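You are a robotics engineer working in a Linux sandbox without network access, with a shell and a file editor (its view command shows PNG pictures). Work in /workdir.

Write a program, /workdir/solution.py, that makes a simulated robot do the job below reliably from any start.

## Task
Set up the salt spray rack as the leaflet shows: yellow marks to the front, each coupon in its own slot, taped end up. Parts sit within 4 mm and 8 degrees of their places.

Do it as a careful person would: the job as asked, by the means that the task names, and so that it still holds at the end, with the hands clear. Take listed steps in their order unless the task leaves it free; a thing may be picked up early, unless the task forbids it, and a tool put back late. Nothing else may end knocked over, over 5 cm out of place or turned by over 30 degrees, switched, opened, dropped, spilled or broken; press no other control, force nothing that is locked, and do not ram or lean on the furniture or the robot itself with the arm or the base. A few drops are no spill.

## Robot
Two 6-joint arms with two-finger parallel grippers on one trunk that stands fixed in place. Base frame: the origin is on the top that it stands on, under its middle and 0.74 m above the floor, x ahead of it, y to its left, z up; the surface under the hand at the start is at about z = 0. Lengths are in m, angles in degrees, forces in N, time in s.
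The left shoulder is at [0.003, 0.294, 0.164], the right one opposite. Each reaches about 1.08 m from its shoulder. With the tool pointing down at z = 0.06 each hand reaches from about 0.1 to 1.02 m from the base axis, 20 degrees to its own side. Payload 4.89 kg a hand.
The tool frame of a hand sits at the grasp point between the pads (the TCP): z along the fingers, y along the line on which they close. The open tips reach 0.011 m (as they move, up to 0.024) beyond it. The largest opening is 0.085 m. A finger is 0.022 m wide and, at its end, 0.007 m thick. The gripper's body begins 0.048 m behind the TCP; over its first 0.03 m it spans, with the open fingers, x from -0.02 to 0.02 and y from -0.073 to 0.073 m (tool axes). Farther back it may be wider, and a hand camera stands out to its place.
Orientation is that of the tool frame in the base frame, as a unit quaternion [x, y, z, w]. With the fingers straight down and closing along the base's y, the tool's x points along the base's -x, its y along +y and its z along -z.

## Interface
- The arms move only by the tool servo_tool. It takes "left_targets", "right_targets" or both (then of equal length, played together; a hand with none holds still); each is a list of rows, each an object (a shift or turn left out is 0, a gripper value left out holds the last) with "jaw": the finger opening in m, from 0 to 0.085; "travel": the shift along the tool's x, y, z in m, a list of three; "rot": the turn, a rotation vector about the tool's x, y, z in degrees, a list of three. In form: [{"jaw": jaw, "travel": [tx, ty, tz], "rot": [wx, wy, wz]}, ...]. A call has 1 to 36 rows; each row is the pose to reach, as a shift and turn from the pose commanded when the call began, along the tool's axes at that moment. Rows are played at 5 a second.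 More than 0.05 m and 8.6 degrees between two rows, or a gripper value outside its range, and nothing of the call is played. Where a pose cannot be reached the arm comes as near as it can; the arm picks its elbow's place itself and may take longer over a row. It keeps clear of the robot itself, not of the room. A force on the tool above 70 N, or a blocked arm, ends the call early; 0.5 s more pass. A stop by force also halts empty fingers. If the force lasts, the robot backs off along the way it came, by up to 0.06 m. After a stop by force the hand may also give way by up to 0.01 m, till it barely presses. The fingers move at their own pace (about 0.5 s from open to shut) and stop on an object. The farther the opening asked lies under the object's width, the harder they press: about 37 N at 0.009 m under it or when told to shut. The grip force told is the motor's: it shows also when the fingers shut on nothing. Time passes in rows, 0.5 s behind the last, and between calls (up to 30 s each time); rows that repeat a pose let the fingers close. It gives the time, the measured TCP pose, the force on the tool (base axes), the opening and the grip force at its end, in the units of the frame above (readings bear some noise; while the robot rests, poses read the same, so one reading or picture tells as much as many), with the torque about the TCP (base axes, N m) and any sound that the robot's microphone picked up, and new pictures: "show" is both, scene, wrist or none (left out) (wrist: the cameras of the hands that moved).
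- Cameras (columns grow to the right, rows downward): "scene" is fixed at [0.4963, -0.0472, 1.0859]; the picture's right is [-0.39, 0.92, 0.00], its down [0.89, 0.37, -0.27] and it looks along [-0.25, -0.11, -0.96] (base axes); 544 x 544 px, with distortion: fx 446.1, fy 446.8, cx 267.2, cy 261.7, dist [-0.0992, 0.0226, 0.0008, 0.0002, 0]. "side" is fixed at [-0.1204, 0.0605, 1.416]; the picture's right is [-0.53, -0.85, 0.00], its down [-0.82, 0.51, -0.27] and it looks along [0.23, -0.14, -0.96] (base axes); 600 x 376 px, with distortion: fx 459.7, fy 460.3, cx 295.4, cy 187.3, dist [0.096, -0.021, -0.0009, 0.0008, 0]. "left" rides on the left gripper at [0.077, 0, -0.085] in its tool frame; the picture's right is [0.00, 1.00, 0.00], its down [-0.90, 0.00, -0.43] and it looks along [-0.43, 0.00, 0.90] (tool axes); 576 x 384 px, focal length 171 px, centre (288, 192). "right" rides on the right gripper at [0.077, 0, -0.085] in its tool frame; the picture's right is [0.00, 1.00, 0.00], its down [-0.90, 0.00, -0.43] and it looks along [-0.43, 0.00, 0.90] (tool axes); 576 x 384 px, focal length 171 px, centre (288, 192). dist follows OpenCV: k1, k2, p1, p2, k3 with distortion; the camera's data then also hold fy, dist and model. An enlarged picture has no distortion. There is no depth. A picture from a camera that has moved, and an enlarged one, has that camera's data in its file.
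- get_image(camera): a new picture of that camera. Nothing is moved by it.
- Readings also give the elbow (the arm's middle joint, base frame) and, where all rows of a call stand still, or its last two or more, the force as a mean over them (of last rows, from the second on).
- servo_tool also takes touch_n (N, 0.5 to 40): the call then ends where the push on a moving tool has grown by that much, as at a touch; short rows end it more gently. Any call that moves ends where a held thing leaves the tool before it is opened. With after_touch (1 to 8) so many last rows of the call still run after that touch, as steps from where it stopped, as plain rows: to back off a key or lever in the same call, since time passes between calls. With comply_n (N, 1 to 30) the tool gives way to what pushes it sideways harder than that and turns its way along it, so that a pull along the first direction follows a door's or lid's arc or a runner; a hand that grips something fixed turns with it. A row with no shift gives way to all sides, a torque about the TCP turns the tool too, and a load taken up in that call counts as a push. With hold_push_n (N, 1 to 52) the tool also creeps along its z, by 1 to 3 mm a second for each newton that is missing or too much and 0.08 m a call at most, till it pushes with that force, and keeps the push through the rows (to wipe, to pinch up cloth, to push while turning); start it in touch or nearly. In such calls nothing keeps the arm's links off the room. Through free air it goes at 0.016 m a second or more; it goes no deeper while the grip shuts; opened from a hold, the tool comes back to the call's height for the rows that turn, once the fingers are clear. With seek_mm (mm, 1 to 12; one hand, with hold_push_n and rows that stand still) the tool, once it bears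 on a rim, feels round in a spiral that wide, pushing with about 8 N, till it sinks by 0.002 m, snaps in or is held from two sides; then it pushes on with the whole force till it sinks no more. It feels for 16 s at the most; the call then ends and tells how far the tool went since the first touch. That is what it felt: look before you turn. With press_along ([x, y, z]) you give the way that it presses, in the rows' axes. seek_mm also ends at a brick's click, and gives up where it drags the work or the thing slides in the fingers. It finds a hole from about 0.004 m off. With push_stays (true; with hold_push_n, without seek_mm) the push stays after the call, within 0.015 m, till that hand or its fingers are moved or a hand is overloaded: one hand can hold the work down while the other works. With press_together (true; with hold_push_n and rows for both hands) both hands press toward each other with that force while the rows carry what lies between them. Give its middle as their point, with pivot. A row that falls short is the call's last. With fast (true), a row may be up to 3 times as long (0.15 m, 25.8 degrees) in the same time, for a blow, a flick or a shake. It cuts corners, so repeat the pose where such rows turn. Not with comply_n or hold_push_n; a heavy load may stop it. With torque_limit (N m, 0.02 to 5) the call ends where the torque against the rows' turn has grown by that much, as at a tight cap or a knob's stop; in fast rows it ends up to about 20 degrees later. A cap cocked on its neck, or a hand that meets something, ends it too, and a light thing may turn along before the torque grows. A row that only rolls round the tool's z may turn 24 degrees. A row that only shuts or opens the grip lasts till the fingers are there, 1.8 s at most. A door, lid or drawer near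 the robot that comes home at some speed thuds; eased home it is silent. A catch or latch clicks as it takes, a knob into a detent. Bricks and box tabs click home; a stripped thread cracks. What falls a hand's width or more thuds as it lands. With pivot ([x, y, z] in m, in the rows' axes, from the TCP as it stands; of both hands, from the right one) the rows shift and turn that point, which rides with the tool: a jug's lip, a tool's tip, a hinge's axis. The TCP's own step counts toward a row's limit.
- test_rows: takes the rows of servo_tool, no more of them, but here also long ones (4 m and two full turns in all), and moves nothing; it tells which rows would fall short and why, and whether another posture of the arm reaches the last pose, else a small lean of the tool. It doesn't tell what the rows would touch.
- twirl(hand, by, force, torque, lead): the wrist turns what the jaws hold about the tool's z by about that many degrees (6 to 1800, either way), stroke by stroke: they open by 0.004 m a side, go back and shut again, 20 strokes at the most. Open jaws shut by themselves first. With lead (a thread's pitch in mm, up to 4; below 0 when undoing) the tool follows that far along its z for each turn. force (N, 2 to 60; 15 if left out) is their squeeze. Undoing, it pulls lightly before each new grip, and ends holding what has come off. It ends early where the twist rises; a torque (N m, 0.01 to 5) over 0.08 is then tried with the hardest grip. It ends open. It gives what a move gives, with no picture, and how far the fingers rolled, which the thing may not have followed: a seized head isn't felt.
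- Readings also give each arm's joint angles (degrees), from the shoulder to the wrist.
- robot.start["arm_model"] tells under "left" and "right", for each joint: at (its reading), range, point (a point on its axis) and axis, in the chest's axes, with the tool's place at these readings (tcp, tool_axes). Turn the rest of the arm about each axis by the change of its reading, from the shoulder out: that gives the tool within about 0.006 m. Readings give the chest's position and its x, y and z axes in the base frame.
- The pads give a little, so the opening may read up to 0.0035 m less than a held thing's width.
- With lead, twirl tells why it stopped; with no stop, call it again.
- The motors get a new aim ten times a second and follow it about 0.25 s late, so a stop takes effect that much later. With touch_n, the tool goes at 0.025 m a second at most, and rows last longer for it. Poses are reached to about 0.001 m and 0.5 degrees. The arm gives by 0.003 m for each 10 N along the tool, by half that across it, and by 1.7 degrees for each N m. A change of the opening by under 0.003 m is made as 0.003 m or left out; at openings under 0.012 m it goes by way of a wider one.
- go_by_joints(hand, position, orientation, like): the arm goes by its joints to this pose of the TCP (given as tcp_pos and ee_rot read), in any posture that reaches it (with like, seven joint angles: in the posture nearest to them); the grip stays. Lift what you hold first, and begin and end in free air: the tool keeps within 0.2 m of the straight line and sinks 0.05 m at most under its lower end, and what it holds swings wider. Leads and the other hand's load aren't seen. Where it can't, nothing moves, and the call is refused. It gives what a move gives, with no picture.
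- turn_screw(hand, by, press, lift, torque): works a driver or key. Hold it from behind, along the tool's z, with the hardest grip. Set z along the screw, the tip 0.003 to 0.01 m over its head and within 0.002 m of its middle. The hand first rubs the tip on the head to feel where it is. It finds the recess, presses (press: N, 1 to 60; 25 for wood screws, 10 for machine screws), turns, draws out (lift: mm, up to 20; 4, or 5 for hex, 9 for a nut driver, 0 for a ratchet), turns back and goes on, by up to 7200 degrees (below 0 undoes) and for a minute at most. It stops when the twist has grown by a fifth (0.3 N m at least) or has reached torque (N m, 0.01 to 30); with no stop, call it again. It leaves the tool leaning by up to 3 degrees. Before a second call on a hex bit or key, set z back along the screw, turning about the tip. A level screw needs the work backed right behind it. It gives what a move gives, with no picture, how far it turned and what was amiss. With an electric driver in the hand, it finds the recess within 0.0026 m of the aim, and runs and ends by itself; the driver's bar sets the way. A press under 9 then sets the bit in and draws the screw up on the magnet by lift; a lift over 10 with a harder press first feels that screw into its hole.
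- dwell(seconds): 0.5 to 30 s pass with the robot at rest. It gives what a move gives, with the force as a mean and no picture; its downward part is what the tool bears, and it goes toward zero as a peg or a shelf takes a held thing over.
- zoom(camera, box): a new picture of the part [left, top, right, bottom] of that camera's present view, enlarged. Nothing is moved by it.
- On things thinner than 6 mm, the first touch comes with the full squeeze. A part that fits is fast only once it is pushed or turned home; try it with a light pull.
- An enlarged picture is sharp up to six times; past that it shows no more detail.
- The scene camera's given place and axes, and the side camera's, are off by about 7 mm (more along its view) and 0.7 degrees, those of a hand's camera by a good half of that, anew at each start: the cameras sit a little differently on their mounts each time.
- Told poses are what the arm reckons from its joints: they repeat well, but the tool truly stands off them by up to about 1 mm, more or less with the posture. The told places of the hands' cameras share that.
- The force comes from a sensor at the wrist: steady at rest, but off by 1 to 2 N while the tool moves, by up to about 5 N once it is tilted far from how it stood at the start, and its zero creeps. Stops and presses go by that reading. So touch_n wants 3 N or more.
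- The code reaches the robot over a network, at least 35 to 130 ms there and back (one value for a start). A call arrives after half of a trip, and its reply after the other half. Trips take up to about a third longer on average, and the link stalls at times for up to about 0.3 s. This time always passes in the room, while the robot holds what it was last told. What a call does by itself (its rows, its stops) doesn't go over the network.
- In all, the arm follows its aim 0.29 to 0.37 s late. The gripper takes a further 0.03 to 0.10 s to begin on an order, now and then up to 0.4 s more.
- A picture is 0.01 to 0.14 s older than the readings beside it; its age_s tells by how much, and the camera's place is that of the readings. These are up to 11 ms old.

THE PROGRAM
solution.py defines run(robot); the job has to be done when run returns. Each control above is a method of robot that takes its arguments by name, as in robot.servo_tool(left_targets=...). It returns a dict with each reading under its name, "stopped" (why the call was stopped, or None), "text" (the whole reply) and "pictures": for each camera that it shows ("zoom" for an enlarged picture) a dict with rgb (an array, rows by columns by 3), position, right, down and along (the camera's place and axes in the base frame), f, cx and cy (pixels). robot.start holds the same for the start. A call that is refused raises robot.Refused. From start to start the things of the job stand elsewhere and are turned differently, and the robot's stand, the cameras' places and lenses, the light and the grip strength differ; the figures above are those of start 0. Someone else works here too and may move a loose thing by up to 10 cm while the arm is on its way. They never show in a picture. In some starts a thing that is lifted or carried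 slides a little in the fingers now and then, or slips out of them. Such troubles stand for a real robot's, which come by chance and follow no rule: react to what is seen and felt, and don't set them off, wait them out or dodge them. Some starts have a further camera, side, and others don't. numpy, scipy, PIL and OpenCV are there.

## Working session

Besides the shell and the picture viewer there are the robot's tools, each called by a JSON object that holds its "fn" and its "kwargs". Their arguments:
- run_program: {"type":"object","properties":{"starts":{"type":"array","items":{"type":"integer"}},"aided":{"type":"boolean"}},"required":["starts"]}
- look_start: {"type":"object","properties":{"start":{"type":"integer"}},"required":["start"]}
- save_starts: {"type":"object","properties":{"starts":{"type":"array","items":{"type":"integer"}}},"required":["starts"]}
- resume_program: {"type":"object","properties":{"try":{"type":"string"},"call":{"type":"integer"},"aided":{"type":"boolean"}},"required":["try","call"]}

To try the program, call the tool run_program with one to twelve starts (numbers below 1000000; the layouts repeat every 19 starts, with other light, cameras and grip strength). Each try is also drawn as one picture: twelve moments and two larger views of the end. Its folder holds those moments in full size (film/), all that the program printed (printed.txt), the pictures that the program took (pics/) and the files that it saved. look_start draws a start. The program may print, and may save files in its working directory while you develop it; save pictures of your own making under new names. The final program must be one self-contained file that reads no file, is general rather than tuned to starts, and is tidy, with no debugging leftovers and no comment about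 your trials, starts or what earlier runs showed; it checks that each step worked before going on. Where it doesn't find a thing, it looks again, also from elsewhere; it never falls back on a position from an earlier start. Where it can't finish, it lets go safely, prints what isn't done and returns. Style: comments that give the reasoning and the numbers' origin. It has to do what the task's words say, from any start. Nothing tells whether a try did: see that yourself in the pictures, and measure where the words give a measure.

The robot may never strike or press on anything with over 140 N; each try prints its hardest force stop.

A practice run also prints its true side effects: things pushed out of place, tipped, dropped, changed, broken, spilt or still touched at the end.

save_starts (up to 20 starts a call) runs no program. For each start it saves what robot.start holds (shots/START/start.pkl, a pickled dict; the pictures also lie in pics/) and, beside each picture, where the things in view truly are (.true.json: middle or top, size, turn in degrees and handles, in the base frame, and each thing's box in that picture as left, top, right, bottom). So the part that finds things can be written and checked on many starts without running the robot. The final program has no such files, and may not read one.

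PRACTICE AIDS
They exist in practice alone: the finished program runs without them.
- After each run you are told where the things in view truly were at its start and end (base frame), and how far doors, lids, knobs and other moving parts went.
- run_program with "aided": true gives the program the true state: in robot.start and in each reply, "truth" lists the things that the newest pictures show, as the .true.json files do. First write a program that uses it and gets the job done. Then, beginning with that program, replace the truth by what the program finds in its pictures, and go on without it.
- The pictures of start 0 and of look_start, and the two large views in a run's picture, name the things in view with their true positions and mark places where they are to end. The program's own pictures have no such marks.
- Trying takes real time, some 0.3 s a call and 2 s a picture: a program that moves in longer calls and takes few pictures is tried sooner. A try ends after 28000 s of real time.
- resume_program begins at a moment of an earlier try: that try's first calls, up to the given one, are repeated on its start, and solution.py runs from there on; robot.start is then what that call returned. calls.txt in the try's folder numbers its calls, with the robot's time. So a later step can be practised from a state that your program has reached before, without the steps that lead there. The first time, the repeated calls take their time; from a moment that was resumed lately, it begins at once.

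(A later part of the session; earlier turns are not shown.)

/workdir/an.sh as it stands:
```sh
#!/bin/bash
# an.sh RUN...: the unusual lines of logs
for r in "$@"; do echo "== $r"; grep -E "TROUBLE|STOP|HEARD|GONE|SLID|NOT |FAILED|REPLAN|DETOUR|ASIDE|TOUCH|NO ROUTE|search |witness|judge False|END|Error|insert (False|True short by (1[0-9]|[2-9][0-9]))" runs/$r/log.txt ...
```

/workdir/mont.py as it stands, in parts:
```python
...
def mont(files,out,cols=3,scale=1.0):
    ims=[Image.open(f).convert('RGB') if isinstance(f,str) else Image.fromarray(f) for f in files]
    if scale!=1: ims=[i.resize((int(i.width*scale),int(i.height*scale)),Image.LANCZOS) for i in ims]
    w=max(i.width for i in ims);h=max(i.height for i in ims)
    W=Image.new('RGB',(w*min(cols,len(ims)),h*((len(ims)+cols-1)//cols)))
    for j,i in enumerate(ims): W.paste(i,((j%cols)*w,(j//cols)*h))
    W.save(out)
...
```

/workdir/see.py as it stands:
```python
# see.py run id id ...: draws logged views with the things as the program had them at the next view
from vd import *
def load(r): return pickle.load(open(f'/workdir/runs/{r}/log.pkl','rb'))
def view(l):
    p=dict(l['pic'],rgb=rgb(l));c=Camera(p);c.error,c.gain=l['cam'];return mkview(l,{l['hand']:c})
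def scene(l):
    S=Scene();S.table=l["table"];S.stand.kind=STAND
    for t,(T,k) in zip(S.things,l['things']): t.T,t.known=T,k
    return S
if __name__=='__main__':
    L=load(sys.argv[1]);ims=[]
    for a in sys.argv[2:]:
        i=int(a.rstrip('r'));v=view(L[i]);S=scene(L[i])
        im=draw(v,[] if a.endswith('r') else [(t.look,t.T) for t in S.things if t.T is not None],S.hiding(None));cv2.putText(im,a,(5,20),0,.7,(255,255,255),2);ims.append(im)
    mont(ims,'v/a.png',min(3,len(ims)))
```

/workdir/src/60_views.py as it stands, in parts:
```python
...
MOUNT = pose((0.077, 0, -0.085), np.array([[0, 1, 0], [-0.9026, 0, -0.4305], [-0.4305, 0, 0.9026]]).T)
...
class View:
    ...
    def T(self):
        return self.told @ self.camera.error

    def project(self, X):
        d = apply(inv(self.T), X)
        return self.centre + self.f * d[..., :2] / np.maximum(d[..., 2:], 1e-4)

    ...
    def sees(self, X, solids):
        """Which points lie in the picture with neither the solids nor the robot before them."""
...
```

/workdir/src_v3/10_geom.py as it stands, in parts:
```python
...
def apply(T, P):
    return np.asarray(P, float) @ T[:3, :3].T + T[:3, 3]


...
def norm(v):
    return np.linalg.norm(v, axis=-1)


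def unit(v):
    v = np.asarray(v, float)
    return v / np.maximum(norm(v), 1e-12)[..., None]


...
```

View /workdir/v/a.png

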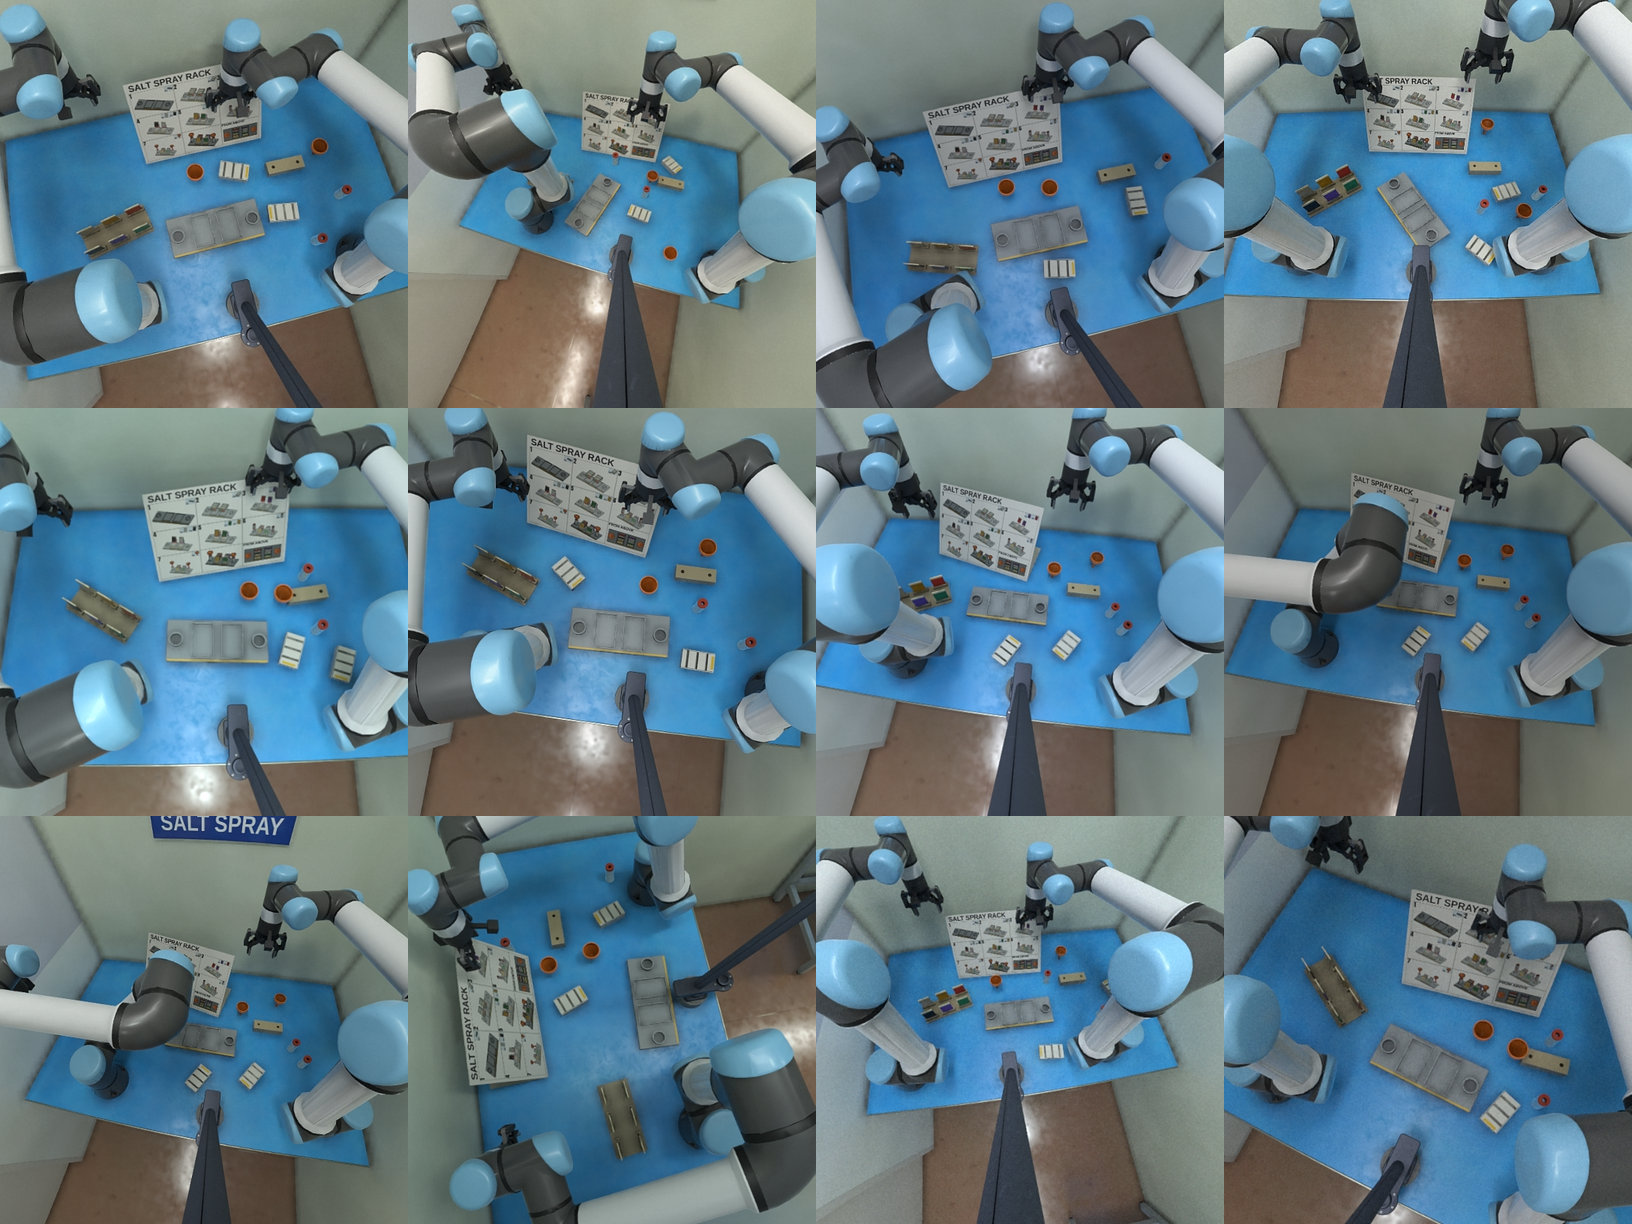

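{"fn": "run_program", "kwargs": {"starts": [1000,2345,9999,31337,77777,123456,250001,777001,888888,1902], "aided": true}}

```text
start 1000: the program ran to its end; ended at 779 s after 459 calls; force stops 0; side effects: none; picture: runs/023_start1000/film.png
truly, at the start (base frame, m): salt rack base middle [0.254, 0.025, 0.017], turned -89.0 degrees; brass test coupon middle [0.349, 0.354, 0.042], turned -77.0 degrees; black test coupon middle [0.264, 0.419, 0.042], turned -77.0 degrees; red test coupon middle [0.367, 0.274, 0.042], turned -77.0 degrees; green test coupon middle [0.301, 0.259, 0.042], turned -77.0 degrees; nickel test coupon middle [0.331, 0.434, 0.042], turned -77.0 degrees; purple test coupon middle [0.283, 0.339, 0.042], turned -77.0 degrees; slotted comb middle [0.253, -0.208, 0.013], turned 172.0 degrees; fog collector middle [0.137, -0.292, 0.038], turned -56.0 degrees; fog funnel middle [0.44, 0.051, 0.036], turned -42.0 degrees; slotted comb middle [0.43, -0.083, 0.013], turned -22.0 degrees; fog collector middle [0.27, -0.422, 0.038], turned -171.0 degrees; fog funnel middle [0.437, -0.383, 0.036], turned 124.0 degrees; leaflet middle [0.628, -0.001, 0.133], turned -89.0 degrees; funnel rest middle [0.41, -0.26, 0.017], turned -90.0 degrees; coupon stand middle [0.316, 0.346, 0.01], turned -77.0 degrees
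truly, at the end (base frame, m): salt rack base middle [0.254, 0.025, 0.017], turned -89.0 degrees; brass test coupon middle [0.234, 0.069, 0.058], turned -89.0 degrees; black test coupon middle [0.264, 0.069, 0.058], turned -89.0 degrees; red test coupon middle [0.294, 0.07, 0.058], turned -89.0 degrees; green test coupon middle [0.236, -0.02, 0.058], turned -89.0 degrees; nickel test coupon middle [0.266, -0.019, 0.058], turned -89.0 degrees; purple test coupon middle [0.296, -0.018, 0.058], turned -89.0 degrees; slotted comb middle [0.253, 0.069, 0.031], turned -89.0 degrees; fog collector middle [0.252, 0.15, 0.056], turned 111.0 degrees; fog funnel middle [0.257, -0.1, 0.103], turned -72.0 degrees; slotted comb middle [0.255, -0.019, 0.031], turned -89.0 degrees; fog collector middle [0.257, -0.1, 0.056], turned -155.0 degrees; fog funnel middle [0.251, 0.15, 0.103], turned -176.0 degrees; funnel rest middle [0.41, -0.26, 0.017], turned -90.0 degrees
The rack is set up.

start 2345: the program ran to its end; ended at 896 s after 492 calls; force stops 0; side effects: none; picture: runs/023_start2345/film.png
truly, at the start (base frame, m): salt rack base middle [0.208, 0.186, 0.017], turned -16.0 degrees; brass test coupon middle [0.295, 0.442, 0.042], turned -93.0 degrees; black test coupon middle [0.232, 0.528, 0.042], turned -93.0 degrees; red test coupon middle [0.29, 0.36, 0.042], turned -93.0 degrees; green test coupon middle [0.222, 0.364, 0.042], turned -93.0 degrees; nickel test coupon middle [0.3, 0.524, 0.042], turned -93.0 degrees; purple test coupon middle [0.227, 0.446, 0.042], turned -93.0 degrees; slotted comb middle [0.209, -0.037, 0.013], turned 173.0 degrees; fog collector middle [0.317, -0.043, 0.038], turned 5.0 degrees; fog funnel middle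 [0.057, -0.192, 0.036], turned -138.0 degrees; slotted comb middle [0.526, -0.153, 0.013], turned -39.0 degrees; fog collector middle [0.468, 0.147, 0.038], turned 110.0 degrees; fog funnel middle [0.399, -0.058, 0.036], turned 164.0 degrees; leaflet middle [0.613, 0.15, 0.133], turned -87.0 degrees; funnel rest middle [0.41, -0.16, 0.017], turned -90.0 degrees; coupon stand middle [0.261, 0.444, 0.01], turned -93.0 degrees
truly, at the end (base frame, m): salt rack base middle [0.208, 0.186, 0.017], turned -16.0 degrees; brass test coupon middle [0.16, 0.179, 0.058], turned -16.0 degrees; black test coupon middle [0.168, 0.208, 0.058], turned -16.0 degrees; red test coupon middle [0.177, 0.237, 0.058], turned -16.0 degrees; green test coupon middle [0.245, 0.155, 0.058], turned 163.0 degrees; nickel test coupon middle [0.252, 0.184, 0.058], turned 163.0 degrees; purple test coupon middle [0.262, 0.213, 0.058], turned 163.0 degrees; slotted comb middle [0.25, 0.174, 0.031], turned -17.0 degrees; fog collector middle [0.088, 0.22, 0.056], turned 48.0 degrees; fog funnel middle [0.088, 0.22, 0.103], turned 102.0 degrees; slotted comb middle [0.166, 0.198, 0.031], turned -16.0 degrees; fog collector middle [0.328, 0.151, 0.056], turned 125.0 degrees; fog funnel middle [0.328, 0.152, 0.103], turned -166.0 degrees
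Trouble: there is no way to the funnel.
The rack is set up.

start 9999: the program ran to its end; ended at 796 s after 468 calls; force stops 0; side effects: none; picture: runs/023_start9999/film.png
truly, at the start (base frame, m): salt rack base middle [0.264, 0.008, 0.017], turned -90.0 degrees; brass test coupon middle [0.285, 0.329, 0.042], turned -106.0 degrees; black test coupon middle [0.242, 0.427, 0.042], turned -106.0 degrees; red test coupon middle [0.263, 0.25, 0.042], turned -106.0 degrees; green test coupon middle [0.197, 0.269, 0.042], turned -106.0 degrees; nickel test coupon middle [0.307, 0.408, 0.042], turned -106.0 degrees; purple test coupon middle [0.22, 0.348, 0.042], turned -106.0 degrees; slotted comb middle [0.135, -0.028, 0.013], turned -12.0 degrees; fog collector middle [0.414, -0.485, 0.038], turned -130.0 degrees; fog funnel middle [0.428, 0.084, 0.036], turned -141.0 degrees; slotted comb middle [0.298, -0.349, 0.013], turned -95.0 degrees; fog collector middle [0.208, -0.516, 0.038], turned 129.0 degrees; fog funnel middle [0.395, -0.057, 0.036], turned 33.0 degrees; leaflet middle [0.594, 0.074, 0.133], turned -89.0 degrees; coupon stand middle [0.252, 0.339, 0.01], turned -106.0 degrees; funnel rest middle [0.41, -0.31, 0.017], turned -90.0 degrees
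truly, at the end (base frame, m): salt rack base middle [0.264, 0.008, 0.017], turned -90.0 degrees; brass test coupon middle [0.244, 0.053, 0.058], turned -90.0 degrees; black test coupon middle [0.274, 0.052, 0.058], turned -90.0 degrees; red test coupon middle [0.304, 0.052, 0.058], turned -90.0 degrees; green test coupon middle [0.244, -0.036, 0.058], turned -90.0 degrees; nickel test coupon middle [0.274, -0.036, 0.058], turned 90.0 degrees; purple test coupon middle [0.304, -0.037, 0.058], turned -90.0 degrees; slotted comb middle [0.264, 0.052, 0.031], turned -90.0 degrees; fog collector middle [0.263, -0.117, 0.056], turned -55.0 degrees; fog funnel middle [0.265, 0.133, 0.103], turned -126.0 degrees; slotted comb middle [0.264, -0.036, 0.031], turned -90.0 degrees; fog collector middle [0.264, 0.133, 0.056], turned 84.0 degrees; fog funnel middle [0.263, -0.117, 0.103], turned 48.0 degrees
The rack is set up.

start 31337: the program ran to its end; ended at 916 s after 485 calls; force stops 0; side effects: none; picture: runs/023_start31337/film.png
truly, at the start (base frame, m): salt rack base middle [0.229, 0.035, 0.017], turned -145.0 degrees; brass test coupon middle [0.332, 0.374, 0.042], turned -58.0 degrees; black test coupon middle [0.231, 0.407, 0.042], turned -58.0 degrees; red test coupon middle [0.376, 0.305, 0.042], turned -58.0 degrees; green test coupon middle [0.319, 0.268, 0.042], turned -58.0 degrees; nickel test coupon middle [0.289, 0.443, 0.042], turned -58.0 degrees; purple test coupon middle [0.275, 0.337, 0.042], turned -58.0 degrees; slotted comb middle [0.075, -0.211, 0.013], turned -40.0 degrees; fog collector middle [0.286, -0.457, 0.038], turned -88.0 degrees; fog funnel middle [0.202, -0.369, 0.036], turned 103.0 degrees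; slotted comb middle [0.302, -0.335, 0.013], turned -164.0 degrees; fog collector middle [0.229, -0.227, 0.038], turned 139.0 degrees; fog funnel middle [0.602, -0.286, 0.036], turned 63.0 degrees; leaflet middle [0.591, 0.011, 0.133], turned -92.0 degrees; funnel rest middle [0.41, -0.26, 0.017], turned -90.0 degrees; coupon stand middle [0.304, 0.356, 0.01], turned -58.0 degrees
truly, at the end (base frame, m): salt rack base middle [0.229, 0.035, 0.017], turned -145.0 degrees; brass test coupon middle [0.255, 0.076, 0.058], turned -145.0 degrees; black test coupon middle [0.272, 0.051, 0.058], turned -145.0 degrees; red test coupon middle [0.289, 0.027, 0.058], turned -145.0 degrees; green test coupon middle [0.182, 0.025, 0.058], turned -145.0 degrees; nickel test coupon middle [0.199, 0.0, 0.058], turned -145.0 degrees; purple test coupon middle [0.216, -0.024, 0.058], turned -145.0 degrees; slotted comb middle [0.193, 0.009, 0.031], turned -145.0 degrees; fog collector middle [0.332, 0.105, 0.056], turned 22.0 degrees; fog funnel middle [0.126, -0.036, 0.103], turned -1.0 degrees; slotted comb middle [0.266, 0.06, 0.031], turned -145.0 degrees; fog collector middle [0.126, -0.036, 0.056], turned 140.0 degrees; fog funnel middle [0.332, 0.105, 0.103], turned 123.0 degrees
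The rack is set up.

start 77777: the program ran to its end; ended at 813 s after 467 calls; force stops 0; side effects: none; picture: runs/023_start77777/film.png
truly, at the start (base frame, m): salt rack base middle [0.266, 0.042, 0.017], turned -92.0 degrees; brass test coupon middle [0.394, 0.381, 0.042], turned -121.0 degrees; black test coupon middle [0.378, 0.486, 0.042], turned -121.0 degrees; red test coupon middle [0.351, 0.311, 0.042], turned -121.0 degrees; green test coupon middle [0.293, 0.346, 0.042], turned -121.0 degrees; nickel test coupon middle [0.436, 0.451, 0.042], turned -121.0 degrees; purple test coupon middle [0.335, 0.416, 0.042], turned -121.0 degrees; slotted comb middle [0.232, -0.183, 0.013], turned -109.0 degrees; fog collector middle [0.479, -0.247, 0.038], turned -167.0 degrees; fog funnel middle [0.408, -0.056, 0.036], turned 119.0 degrees; slotted comb middle [0.187, -0.338, 0.013], turned -109.0 degrees; fog collector middle [0.297, -0.27, 0.038], turned -142.0 degrees; fog funnel middle [0.399, -0.16, 0.036], turned -65.0 degrees; leaflet middle [0.596, 0.032, 0.133], turned -81.0 degrees; funnel rest middle [0.411, -0.248, 0.017], turned -82.0 degrees; coupon stand middle [0.364, 0.399, 0.01], turned -121.0 degrees
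truly, at the end (base frame, m): salt rack base middle [0.266, 0.042, 0.017], turned -92.0 degrees; brass test coupon middle [0.248, 0.086, 0.058], turned -92.0 degrees; black test coupon middle [0.278, 0.085, 0.058], turned 88.0 degrees; red test coupon middle [0.308, 0.084, 0.058], turned -92.0 degrees; green test coupon middle [0.245, -0.001, 0.058], turned -92.0 degrees; nickel test coupon middle [0.275, -0.003, 0.058], turned -92.0 degrees; purple test coupon middle [0.305, -0.003, 0.058], turned -92.0 degrees; slotted comb middle [0.264, -0.002, 0.031], turned -92.0 degrees; fog collector middle [0.261, -0.083, 0.056], turned -138.0 degrees; fog funnel middle [0.261, -0.083, 0.103], turned 133.0 degrees; slotted comb middle [0.267, 0.086, 0.031], turned -92.0 degrees; fog collector middle [0.27, 0.167, 0.056], turned -85.0 degrees; fog funnel middle [0.27, 0.167, 0.103], turned -21.0 degrees
The rack is set up.

start 123456: the program ran to its end; ended at 916 s after 474 calls; force stops 0; side effects: none; picture: runs/023_start123456/film.png
truly, at the start (base frame, m): salt rack base middle [0.193, 0.06, 0.017], turned -88.0 degrees; brass test coupon middle [0.359, 0.449, 0.042], turned -111.0 degrees; black test coupon middle [0.325, 0.55, 0.042], turned -111.0 degrees; red test coupon middle [0.329, 0.373, 0.042], turned -111.0 degrees; green test coupon middle [0.266, 0.397, 0.042], turned -111.0 degrees; nickel test coupon middle [0.388, 0.526, 0.042], turned -111.0 degrees; purple test coupon middle [0.295, 0.474, 0.042], turned -111.0 degrees; slotted comb middle [0.361, 0.247, 0.013], turned -40.0 degrees; fog collector middle [0.204, -0.33, 0.038], turned -42.0 degrees; fog funnel middle [0.34, -0.01, 0.036], turned -175.0 degrees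; slotted comb middle [0.135, -0.187, 0.013], turned -2.0 degrees; fog collector middle [0.303, -0.178, 0.038], turned 106.0 degrees; fog funnel middle [0.489, -0.184, 0.036], turned -78.0 degrees; leaflet middle [0.585, 0.195, 0.133], turned -101.0 degrees; coupon stand middle [0.327, 0.461, 0.01], turned -111.0 degrees; funnel rest middle [0.41, -0.16, 0.017], turned -90.0 degrees
truly, at the end (base frame, m): salt rack base middle [0.193, 0.06, 0.017], turned -88.0 degrees; brass test coupon middle [0.172, 0.104, 0.058], turned -88.0 degrees; black test coupon middle [0.202, 0.104, 0.058], turned 92.0 degrees; red test coupon middle [0.232, 0.105, 0.058], turned -88.0 degrees; green test coupon middle [0.176, 0.016, 0.058], turned -88.0 degrees; nickel test coupon middle [0.206, 0.017, 0.058], turned 92.0 degrees; purple test coupon middle [0.236, 0.018, 0.058], turned -88.0 degrees; slotted comb middle [0.192, 0.104, 0.031], turned -88.0 degrees; fog collector middle [0.189, 0.186, 0.056], turned -11.0 degrees; fog funnel middle [0.197, -0.065, 0.103], turned 171.0 degrees; slotted comb middle [0.195, 0.017, 0.031], turned -88.0 degrees; fog collector middle [0.197, -0.065, 0.056], turned 108.0 degrees; fog funnel middle [0.188, 0.186, 0.103], turned -49.0 degrees; funnel rest middle [0.41, -0.16, 0.017], turned -90.0 degrees
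The rack is set up.

start 250001: the program ran to its end; ended at 1029 s after 566 calls; force stops 0; side effects: none; picture: runs/023_start250001/film.png
truly, at the start (base frame, m): salt rack base middle [0.311, 0.083, 0.017], turned -91.0 degrees; brass test coupon middle [0.333, 0.45, 0.042], turned -65.0 degrees; black test coupon middle [0.236, 0.495, 0.042], turned -65.0 degrees; red test coupon middle [0.368, 0.375, 0.042], turned -65.0 degrees; green test coupon middle [0.306, 0.346, 0.042], turned -65.0 degrees; nickel test coupon middle [0.298, 0.524, 0.042], turned -65.0 degrees; purple test coupon middle [0.271, 0.421, 0.042], turned -65.0 degrees; slotted comb middle [0.131, 0.065, 0.013], turned 59.0 degrees; fog collector middle [0.256, -0.357, 0.038], turned 111.0 degrees; fog funnel middle [0.548, -0.259, 0.036], turned 30.0 degrees; slotted comb middle [0.174, -0.147, 0.013], turned -125.0 degrees; fog collector middle [0.324, -0.317, 0.038], turned 65.0 degrees; fog funnel middle [0.47, -0.083, 0.036], turned 173.0 degrees; leaflet middle [0.58, 0.202, 0.133], turned -104.0 degrees; coupon stand middle [0.302, 0.435, 0.01], turned -65.0 degrees; funnel rest middle [0.41, -0.21, 0.017], turned -90.0 degrees
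truly, at the end (base frame, m): salt rack base middle [0.311, 0.083, 0.017], turned -91.0 degrees; brass test coupon middle [0.292, 0.128, 0.058], turned -91.0 degrees; black test coupon middle [0.322, 0.127, 0.058], turned 89.0 degrees; red test coupon middle [0.352, 0.126, 0.058], turned -91.0 degrees; green test coupon middle [0.291, 0.04, 0.058], turned -91.0 degrees; nickel test coupon middle [0.321, 0.039, 0.058], turned -91.0 degrees; purple test coupon middle [0.351, 0.039, 0.058], turned -91.0 degrees; slotted comb middle [0.311, 0.04, 0.031], turned -91.0 degrees; fog collector middle [0.313, 0.209, 0.056], turned 110.0 degrees; fog funnel middle [0.314, 0.209, 0.103], turned 52.0 degrees; slotted comb middle [0.312, 0.127, 0.031], turned -91.0 degrees; fog collector middle [0.309, -0.041, 0.056], turned 79.0 degrees; fog funnel middle [0.309, -0.041, 0.103], turned -171.0 degrees; leaflet middle [0.58, 0.202, 0.133], turned -104.0 degrees; coupon stand middle [0.302, 0.435, 0.01], turned -65.0 degrees
Trouble: the green has slipped out.
Trouble: the funnel has slipped out.
The rack is set up.

start 777001: the program ran to its end; ended at 842 s after 474 calls; force stops 0; side effects: none; picture: runs/023_start777001/film.png
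truly, at the start (base frame, m): salt rack base middle [0.133, 0.004, 0.017], turned -93.0 degrees; brass test coupon middle [0.336, 0.356, 0.042], turned -84.0 degrees; black test coupon middle [0.26, 0.431, 0.042], turned -84.0 degrees; red test coupon middle [0.344, 0.275, 0.042], turned -84.0 degrees; green test coupon middle [0.277, 0.268, 0.042], turned -84.0 degrees; nickel test coupon middle [0.328, 0.438, 0.042], turned -84.0 degrees; purple test coupon middle [0.268, 0.349, 0.042], turned -84.0 degrees; slotted comb middle [0.398, -0.046, 0.013], turned -69.0 degrees; fog collector middle [0.188, -0.485, 0.038], turned 33.0 degrees; fog funnel middle [0.304, -0.186, 0.036], turned 155.0 degrees; slotted comb middle [0.218, -0.332, 0.013], turned 110.0 degrees; fog collector middle [0.58, -0.268, 0.038], turned 95.0 degrees; fog funnel middle [0.448, -0.163, 0.036], turned 167.0 degrees; leaflet middle [0.612, -0.02, 0.133], turned -88.0 degrees; coupon stand middle [0.302, 0.353, 0.01], turned -84.0 degrees; funnel rest middle [0.41, -0.31, 0.017], turned -90.0 degrees
truly, at the end (base frame, m): salt rack base middle [0.133, 0.004, 0.017], turned -93.0 degrees; brass test coupon middle [0.116, 0.048, 0.058], turned -93.0 degrees; black test coupon middle [0.146, 0.046, 0.058], turned -93.0 degrees; red test coupon middle [0.176, 0.045, 0.058], turned -93.0 degrees; green test coupon middle [0.111, -0.038, 0.058], turned -93.0 degrees; nickel test coupon middle [0.141, -0.041, 0.058], turned -93.0 degrees; purple test coupon middle [0.171, -0.042, 0.058], turned -93.0 degrees; slotted comb middle [0.135, 0.047, 0.031], turned -93.0 degrees; fog collector middle [0.126, -0.121, 0.056], turned -1.0 degrees; fog funnel middle [0.126, -0.121, 0.103], turned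 -175.0 degrees; slotted comb middle [0.13, -0.04, 0.031], turned -93.0 degrees; fog collector middle [0.141, 0.129, 0.056], turned 166.0 degrees; fog funnel middle [0.14, 0.128, 0.103], turned -134.0 degrees
The rack is set up.

start 888888: the program ran to its end; ended at 843 s after 483 calls; force stops 0; side effects: none; picture: runs/023_start888888/film.png
truly, at the start (base frame, m): salt rack base middle [0.267, -0.067, 0.017], turned -91.0 degrees; brass test coupon middle [0.392, 0.273, 0.042], turned -75.0 degrees; black test coupon middle [0.304, 0.334, 0.042], turned -75.0 degrees; red test coupon middle [0.413, 0.194, 0.042], turned -75.0 degrees; green test coupon middle [0.348, 0.176, 0.042], turned -75.0 degrees; nickel test coupon middle [0.37, 0.352, 0.042], turned -75.0 degrees; purple test coupon middle [0.326, 0.255, 0.042], turned -75.0 degrees; slotted comb middle [0.067, -0.177, 0.013], turned 174.0 degrees; fog collector middle [0.425, -0.232, 0.038], turned 124.0 degrees; fog funnel middle [0.422, 0.016, 0.036], turned 100.0 degrees; slotted comb middle [0.329, -0.547, 0.013], turned 112.0 degrees; fog collector middle [0.208, -0.442, 0.038], turned 92.0 degrees; fog funnel middle [0.554, -0.33, 0.036], turned 170.0 degrees; leaflet middle [0.591, -0.01, 0.133], turned -93.0 degrees; funnel rest middle [0.41, -0.36, 0.017], turned -90.0 degrees; coupon stand middle [0.359, 0.264, 0.01], turned -75.0 degrees
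truly, at the end (base frame, m): salt rack base middle [0.267, -0.067, 0.017], turned -91.0 degrees; brass test coupon middle [0.248, -0.022, 0.058], turned -91.0 degrees; black test coupon middle [0.278, -0.023, 0.058], turned -91.0 degrees; red test coupon middle [0.308, -0.023, 0.058], turned -91.0 degrees; green test coupon middle [0.247, -0.111, 0.058], turned -91.0 degrees; nickel test coupon middle [0.277, -0.111, 0.058], turned -91.0 degrees; purple test coupon middle [0.307, -0.111, 0.058], turned -91.0 degrees; slotted comb middle [0.266, -0.111, 0.031], turned -91.0 degrees; fog collector middle [0.266, -0.192, 0.056], turned 138.0 degrees; fog funnel middle [0.269, 0.058, 0.103], turned 85.0 degrees; slotted comb middle [0.267, -0.023, 0.031], turned -91.0 degrees; fog collector middle [0.269, 0.057, 0.056], turned 31.0 degrees; fog funnel middle [0.266, -0.193, 0.103], turned -112.0 degrees
The rack is set up.

start 1902: the program ran to its end; ended at 1018 s after 557 calls; force stops 0; side effects: none; picture: runs/023_start1902/film.png
truly, at the start (base frame, m): salt rack base middle [0.315, 0.004, 0.017], turned -101.0 degrees; brass test coupon middle [0.175, 0.208, 0.042], turned -90.0 degrees; black test coupon middle [0.107, 0.29, 0.042], turned -90.0 degrees; red test coupon middle [0.174, 0.126, 0.042], turned -90.0 degrees; green test coupon middle [0.106, 0.126, 0.042], turned -90.0 degrees; nickel test coupon middle [0.175, 0.29, 0.042], turned -90.0 degrees; purple test coupon middle [0.107, 0.208, 0.042], turned -90.0 degrees; slotted comb middle [0.108, -0.092, 0.013], turned -47.0 degrees; fog collector middle [0.315, -0.482, 0.038], turned -43.0 degrees; fog funnel middle [0.252, -0.285, 0.036], turned 166.0 degrees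; slotted comb middle [0.13, -0.279, 0.013], turned -141.0 degrees; fog collector middle [0.523, -0.262, 0.038], turned 70.0 degrees; fog funnel middle [0.456, -0.408, 0.036], turned 35.0 degrees; leaflet middle [0.549, 0.081, 0.133], turned -94.0 degrees; funnel rest middle [0.36, -0.31, 0.017], turned -90.0 degrees
truly, at the end (base frame, m): salt rack base middle [0.315, 0.004, 0.017], turned -101.0 degrees; brass test coupon middle [0.304, 0.051, 0.058], turned -101.0 degrees; black test coupon middle [0.334, 0.046, 0.058], turned 79.0 degrees; red test coupon middle [0.363, 0.039, 0.058], turned -101.0 degrees; green test coupon middle [0.288, -0.035, 0.058], turned -101.0 degrees; nickel test coupon middle [0.317, -0.041, 0.058], turned -101.0 degrees; purple test coupon middle [0.347, -0.046, 0.058], turned -101.0 degrees; slotted comb middle [0.307, -0.039, 0.031], turned -101.0 degrees; fog collector middle [0.339, 0.127, 0.056], turned 51.0 degrees; fog funnel middle [0.339, 0.128, 0.103], turned -83.0 degrees; slotted comb middle [0.323, 0.047, 0.031], turned -101.0 degrees; fog collector middle [0.291, -0.118, 0.056], turned 104.0 degrees; fog funnel middle [0.292, -0.118, 0.103], turned 80.0 degrees
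The rack is set up.
```

```bash
cd /workdir; export OMP_NUM_THREADS=1; ./an.sh $(cd runs; ls -d 023_*) | grep -v "^ *[0-9.]* search " | head -120; python3 - <<'EOF'
from see import *
L=load('023_start2345')
print(len(L))
# survey close views on the stand and the last check views
k=next(i for i,l in enumerate(L) if l['things'][-1][0] is not None)
ims=[np.clip(rgb(L[i])*1.3,0,255).astype('u1') for i in (k-1,k-2,k-5,k-6,len(L)-1,len(L)-2,len(L)-3,len(L)-4)]
mont(ims,'v/a.png',3)
EOF
```

```text
== 023_start1000
 778.5 END calls 459 pics 128 cpu 151 real 1076
== 023_start123456
 32.9 drive -> NO ROUTE left [ -17.9 -40.1 90. 50.1 89.9 -156.2] [-17.3 -24.5 108.1 64.7 115.4 -75.7] 
 35.1 drive -> NO ROUTE right [ 35.1 24.1 59.8 70.3 115.5 -107.4] [ 35.1 -20. 70. 50. 90. -107.4] 
 40.0 drive -> NO ROUTE right [ 35.1 25.6 51.3 47.1 55.3 -153.8] [ 35.1 -20. 70. 50. 90. -153.8] 
 45.1 drive -> NO ROUTE right [ 35.1 33.3 34.5 69.8 63.3 -58.7] [ 35.1 -20. 70. 50. 90. -58.7] 
 49.9 drive -> NO ROUTE right [ 35.1 33.3 34.5 69.8 63.3 -58.7] [ 35.1 -20. 70. 50. 90. -58.7] 
 450.3 held 0.82 [60] SLID [-0.2 -0.2 4. ] [ 0. -0.3 0.2] [ 0.5 0.5 -0.8] true tilt 20 yaw -88
 655.2 held 0.59 [92] SLID [-0.1 -0.1 4.8] [0. 1.1 0.1] [-0.9 0.5 -0.3] true tilt 19 yaw -88
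 889.5 drive -> NO ROUTE left [-45.2 14.8 40.4 55.2 90.2 -45. ] [105. -20. 70. 50. 90. -45.] [3s]
 889.5 drive -> NO ROUTE left [-45.2 14.8 40.4 55.2 90.2 -45. ] [-150. 0. 25. 25. 90. -45.] [2s]
 916.1 END calls 474 pics 132 cpu 156 real 1160
== 023_start1902
 106.2 drive -> NO ROUTE left [ 79.2 -12.5 93.2 49. 107. 151.2] [ 3.1 -45.3 119.7 59.9 65.1 -41.9] 
 125.5 drive -> NO ROUTE left [ 3.3 -45.1 119.6 59.8 65.1 -41.6] [ 3.1 -36.5 132.9 114.4 113.4 -156.7] 
 133.8 drive -> NO ROUTE left [ 3.2 -36.5 132.8 114.1 113.6 -156.3] [ 3.1 -31.5 96.2 32.9 55.7 -62.6] 
 142.3 drive -> NO ROUTE left [ 3.2 -31.3 95.9 32.8 55.9 -62.4] [ 3.1 10.2 76.6 56.2 103. -89.9] 
 146.4 drive -> NO ROUTE left [ 3.5 -20.1 70.2 50. 89.9 -62.4] [ 3.1 10.2 76.6 56.2 103. -89.9] 
 146.4 drive -> NO ROUTE left [ 3.5 -20.1 70.2 50. 89.9 -62.4] [ 3.1 1.8 90.6 58.1 115.5 -37.9] 
 330.0 drive -> NO ROUTE right [ 60.4 -19.8 69.9 50.1 90.2 60.2] [ 90. -20. 70. 50. 90. 60.2] [2s]
 330.0 drive -> NO ROUTE right [ 60.4 -19.8 69.9 50.1 90.2 60.2] [105. 0. 25. 25. 90. 60.2] [2s]
 566.3 post_witness -> True [0.23, 0.02, 0.27] 
 767.2 GONE ['funnel'] [116]
 767.2 refit -> funnel FAILED 0.00 [117] [252, -285, 36] tilt 0 yaw -2 ERR [ 35.3 -42.9 0. ] true tilt 180 yaw -86 
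 767.2 pick -> REPLAN 
 855.1 pick funnel right cost 15.3 g25 w10 lean 75/37 DETOUR call 469
 881.9 put funnel ASIDE call 486
1017.9 END calls 557 pics 155 cpu 170 real 1197
== 023_start2345
 485.6 post_witness -> True [0.04, 0.18, 0.26] 
 802.5 TROUBLE there is no way to the funnel
 895.7 END calls 492 pics 131 cpu 146 real 1122
== 023_start250001
 455.7 held 0.51 [65] SLID [-0.7 -0.1 7.9] [-0.1 0.1 0. ] [-0.7 -0.5 -2. ] true tilt 18 yaw -91
 551.8 STOP stopped in row 9 (right hand): the held thing left the tool; the commanded pose is now the measured one call 280
 553.2 TROUBLE the green has slipped out
 616.8 held 0.80 [90] SLID [-1.5 -0. 4.9] [ 0.1 -2.2 0.2] [ 0.1 0. -1.1] true tilt 17 yaw -91
 839.5 STOP stopped in row 11 (right hand): the held thing left the tool; the commanded pose is now the measured one call 468
 839.5 HEARD : thud
 840.9 TROUBLE the funnel has slipped out
 873.8 pick funnel right cost 7.6 g16 w56 lean 22/26 DETOUR call 485
 904.2 put funnel ASIDE call 502
1029.0 END calls 566 pics 159 cpu 174 real 1283
== 023_start31337
 30.1 drive -> NO ROUTE right [ 9.9 -49.9 106. 78.9 101.8 -108.2] [ 11.2 -3. 94.9 75.4 57.4 -112.9] 
 34.8 drive -> NO ROUTE right [ 9.9 -20. 70.1 50.1 90. -108.2] [ 11.2 -3. 94.9 75.4 57.4 -112.9] 
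 34.8 drive -> NO ROUTE right [ 9.9 -20. 70.1 50.1 90. -108.2] [ 11.2 11. 65.7 57.3 57.9 -130.9] 
 37.6 drive -> NO ROUTE right [ 9.9 -20. 69.9 50. 90. -108.2] [ 11.2 11. 65.7 57.3 57.9 -130.9] 
 37.6 drive -> NO ROUTE right [ 9.9 -20. 69.9 50. 90. -108.2] [ 11.2 4.1 79.9 80.5 55.2 -58. ] 
 40.5 drive -> NO ROUTE right [ 9.9 -20. 69.9 50. 90. -108.2] [ 11.2 4.1 79.9 80.5 55.2 -58. ] 
 40.5 drive -> NO ROUTE right [ 9.9 -20. 69.9 50. 90. -108.2] [ 11.2 24.3 57.2 47.5 66.1 -108.7] 
 43.3 drive -> NO ROUTE right [ 9.9 -20.1 70.1 50.1 90. -108.2] [ 11.2 24.3 57.2 47.5 66.1 -108.7] 
 43.3 drive -> NO ROUTE right [ 9.9 -20.1 70.1 50.1 90. -108.2] [ 11.2 9.4 74.4 52.7 75.6 164.3] 
 46.2 drive -> NO ROUTE right [ 9.9 -20. 69.9 50. 90. -107.7] [ 11.2 9.4 74.4 52.7 75.6 164.3] 
 46.2 drive -> NO ROUTE right [ 9.9 -20. 69.9 50. 90. -107.7] [ 11.2 -48.8 114.5 60.4 64.5 -159.5] 
 49.1 drive -> NO ROUTE right [ 9.9 -20.1 70.2 50.1 90. -107.7] [ 11.2 -48.8 114.5 60.4 64.5 -159.5] 
 49.1 drive -> NO ROUTE left [ 10.9 -19.8 69.7 49.7 90.1 -75.2] [10.4 -4. 83.9 40.6 87. 3. ] 
 51.9 drive -> NO ROUTE left [ 11. -20.2 70.3 50.4 90.2 -75.1] [10.4 -4. 83.9 40.6 87. 3. ] 
 51.9 drive -> NO ROUTE left [ 11. -20.2 70.3 50.4 90.2 -75.1] [ 10.4 -12. 81.3 47.6 116. -32.9] 
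 54.8 drive -> NO ROUTE left [ 11. -20.2 70.3 50.4 90.2 -75.1] [ 10.4 -12. 81.3 47.6 116. -32.9] 
 54.8 drive -> NO ROUTE left [ 11. -20.2 70.3 50.4 90.2 -75.1] [ 10.4 -6.1 87.8 55.8 112.4 -83.6] 
 591.1 held 0.60 [79] SLID [2.1 0. 3.1] [ 0.1 1.8 -0.2] [-1.2 0.3 1.2] true tilt 16 yaw -145
 730.5 held 0.59 [101] SLID [-0. 0. 13.8] [ 0.4 -0.8 -0. ] [ 0.4 -0.3 -1.7] true tilt 2 yaw 140
 915.9 END calls 485 pics 133 cpu 145 real 1134
== 023_start777001
 842.1 END calls 474 pics 133 cpu 162 real 1161
== 023_start77777
 145.3 drive -> NO ROUTE right [ 44.8 -0.2 25. 25. 89.9 155. ] [ 0. -20. 95. 75. 90. 155.] 
 145.3 drive -> NO ROUTE right [ 44.8 -0.2 25. 25. 89.9 155. ] [ 15. 0. 25. 25. 90. 155.] 
 812.9 END calls 467 pics 134 cpu 165 real 1157
== 023_start888888
 720.9 GONE ['funnel'] [119]
 720.9 refit -> funnel FAILED 0.00 [120] [554, -330, 36] tilt 0 yaw 0 ERR [ 16.5 103.8 19. ] true tilt 69 yaw 171 
 720.9 pick -> REPLAN 
 842.5 END calls 483 pics 139 cpu 169 real 1177
== 023_start9999
 435.8 held 0.75 [68] SLID [-0.2 -0.1 9. ] [ 0.5 0.7 -0.1] [-1. 0.5 -0.6] true tilt 1 yaw -106
 574.4 held 0.82 [92] SLID [-0. -0. 12.9] [ 0.5 0.6 -0.2] [ 0.4 -0. -0.9] true tilt 0 yaw -106
 796.1 END calls 468 pics 133 cpu 165 real 1151
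131
```

View /workdir/v/a.png

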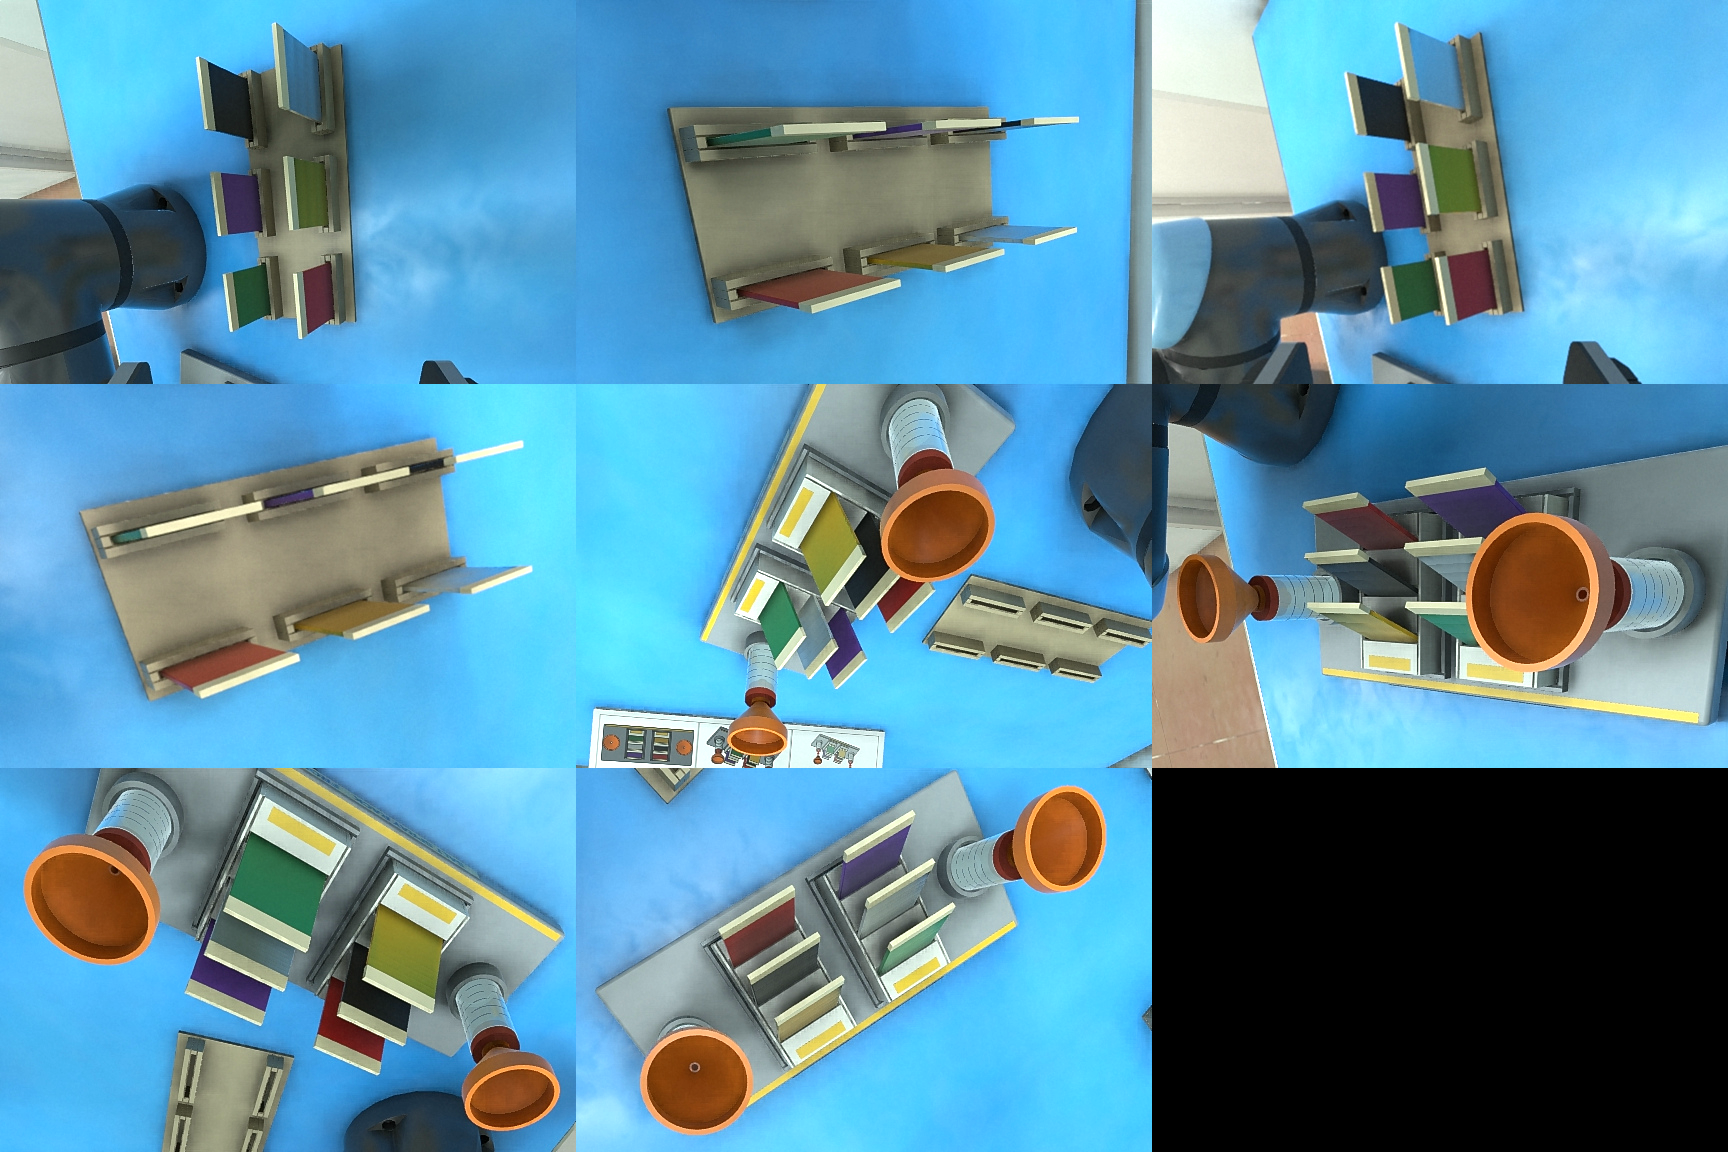

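```bash
cd /workdir; export OMP_NUM_THREADS=1; cat > lf4.py <<'EOF'
from see import *
ims=[]
for r in sys.argv[1:]:
    L=load(r);S=scene(L[-1]);T=S.leaflet.T@_SHEET
    x,z=np.meshgrid(np.linspace(.06,.21,420),np.linspace(.1,0,280));X=apply(T,np.stack([x,0*x,z],-1))
    best=None
    for l in L[2:]:
        eye=(l['T']@MOUNT)[:3,3];d=eye-X[140,210];q=-(unit(d)@T[:3,1])*l['pic']['f']/norm(d)
        if best and q<best[0]: continue
        v=view(l)
        if v.sees(X[40:240:40,40:400:40].reshape(-1,3),[]).all(): best=(q,v)
    v=best[1];im=cv2.remap(np.clip(rgb(v.l)*v.gain*1.3,0,255).astype('u1'),v.project(X).astype('f4'),None,cv2.INTER_CUBIC)
    cv2.putText(im,r,(5,270),0,.6,(255,0,0),2);ims.append(im)
mont(ims,'v/a.png',4)
EOF
python3 lf4.py $(cd runs; ls -d 023_*)
```

```text
Traceback (most recent call last):
  File "/workdir/lf4.py", line 4, in <module>
    L=load(r);S=scene(L[-1]);T=S.leaflet.T@_SHEET
                                           ^^^^^^
NameError: name '_SHEET' is not defined
```

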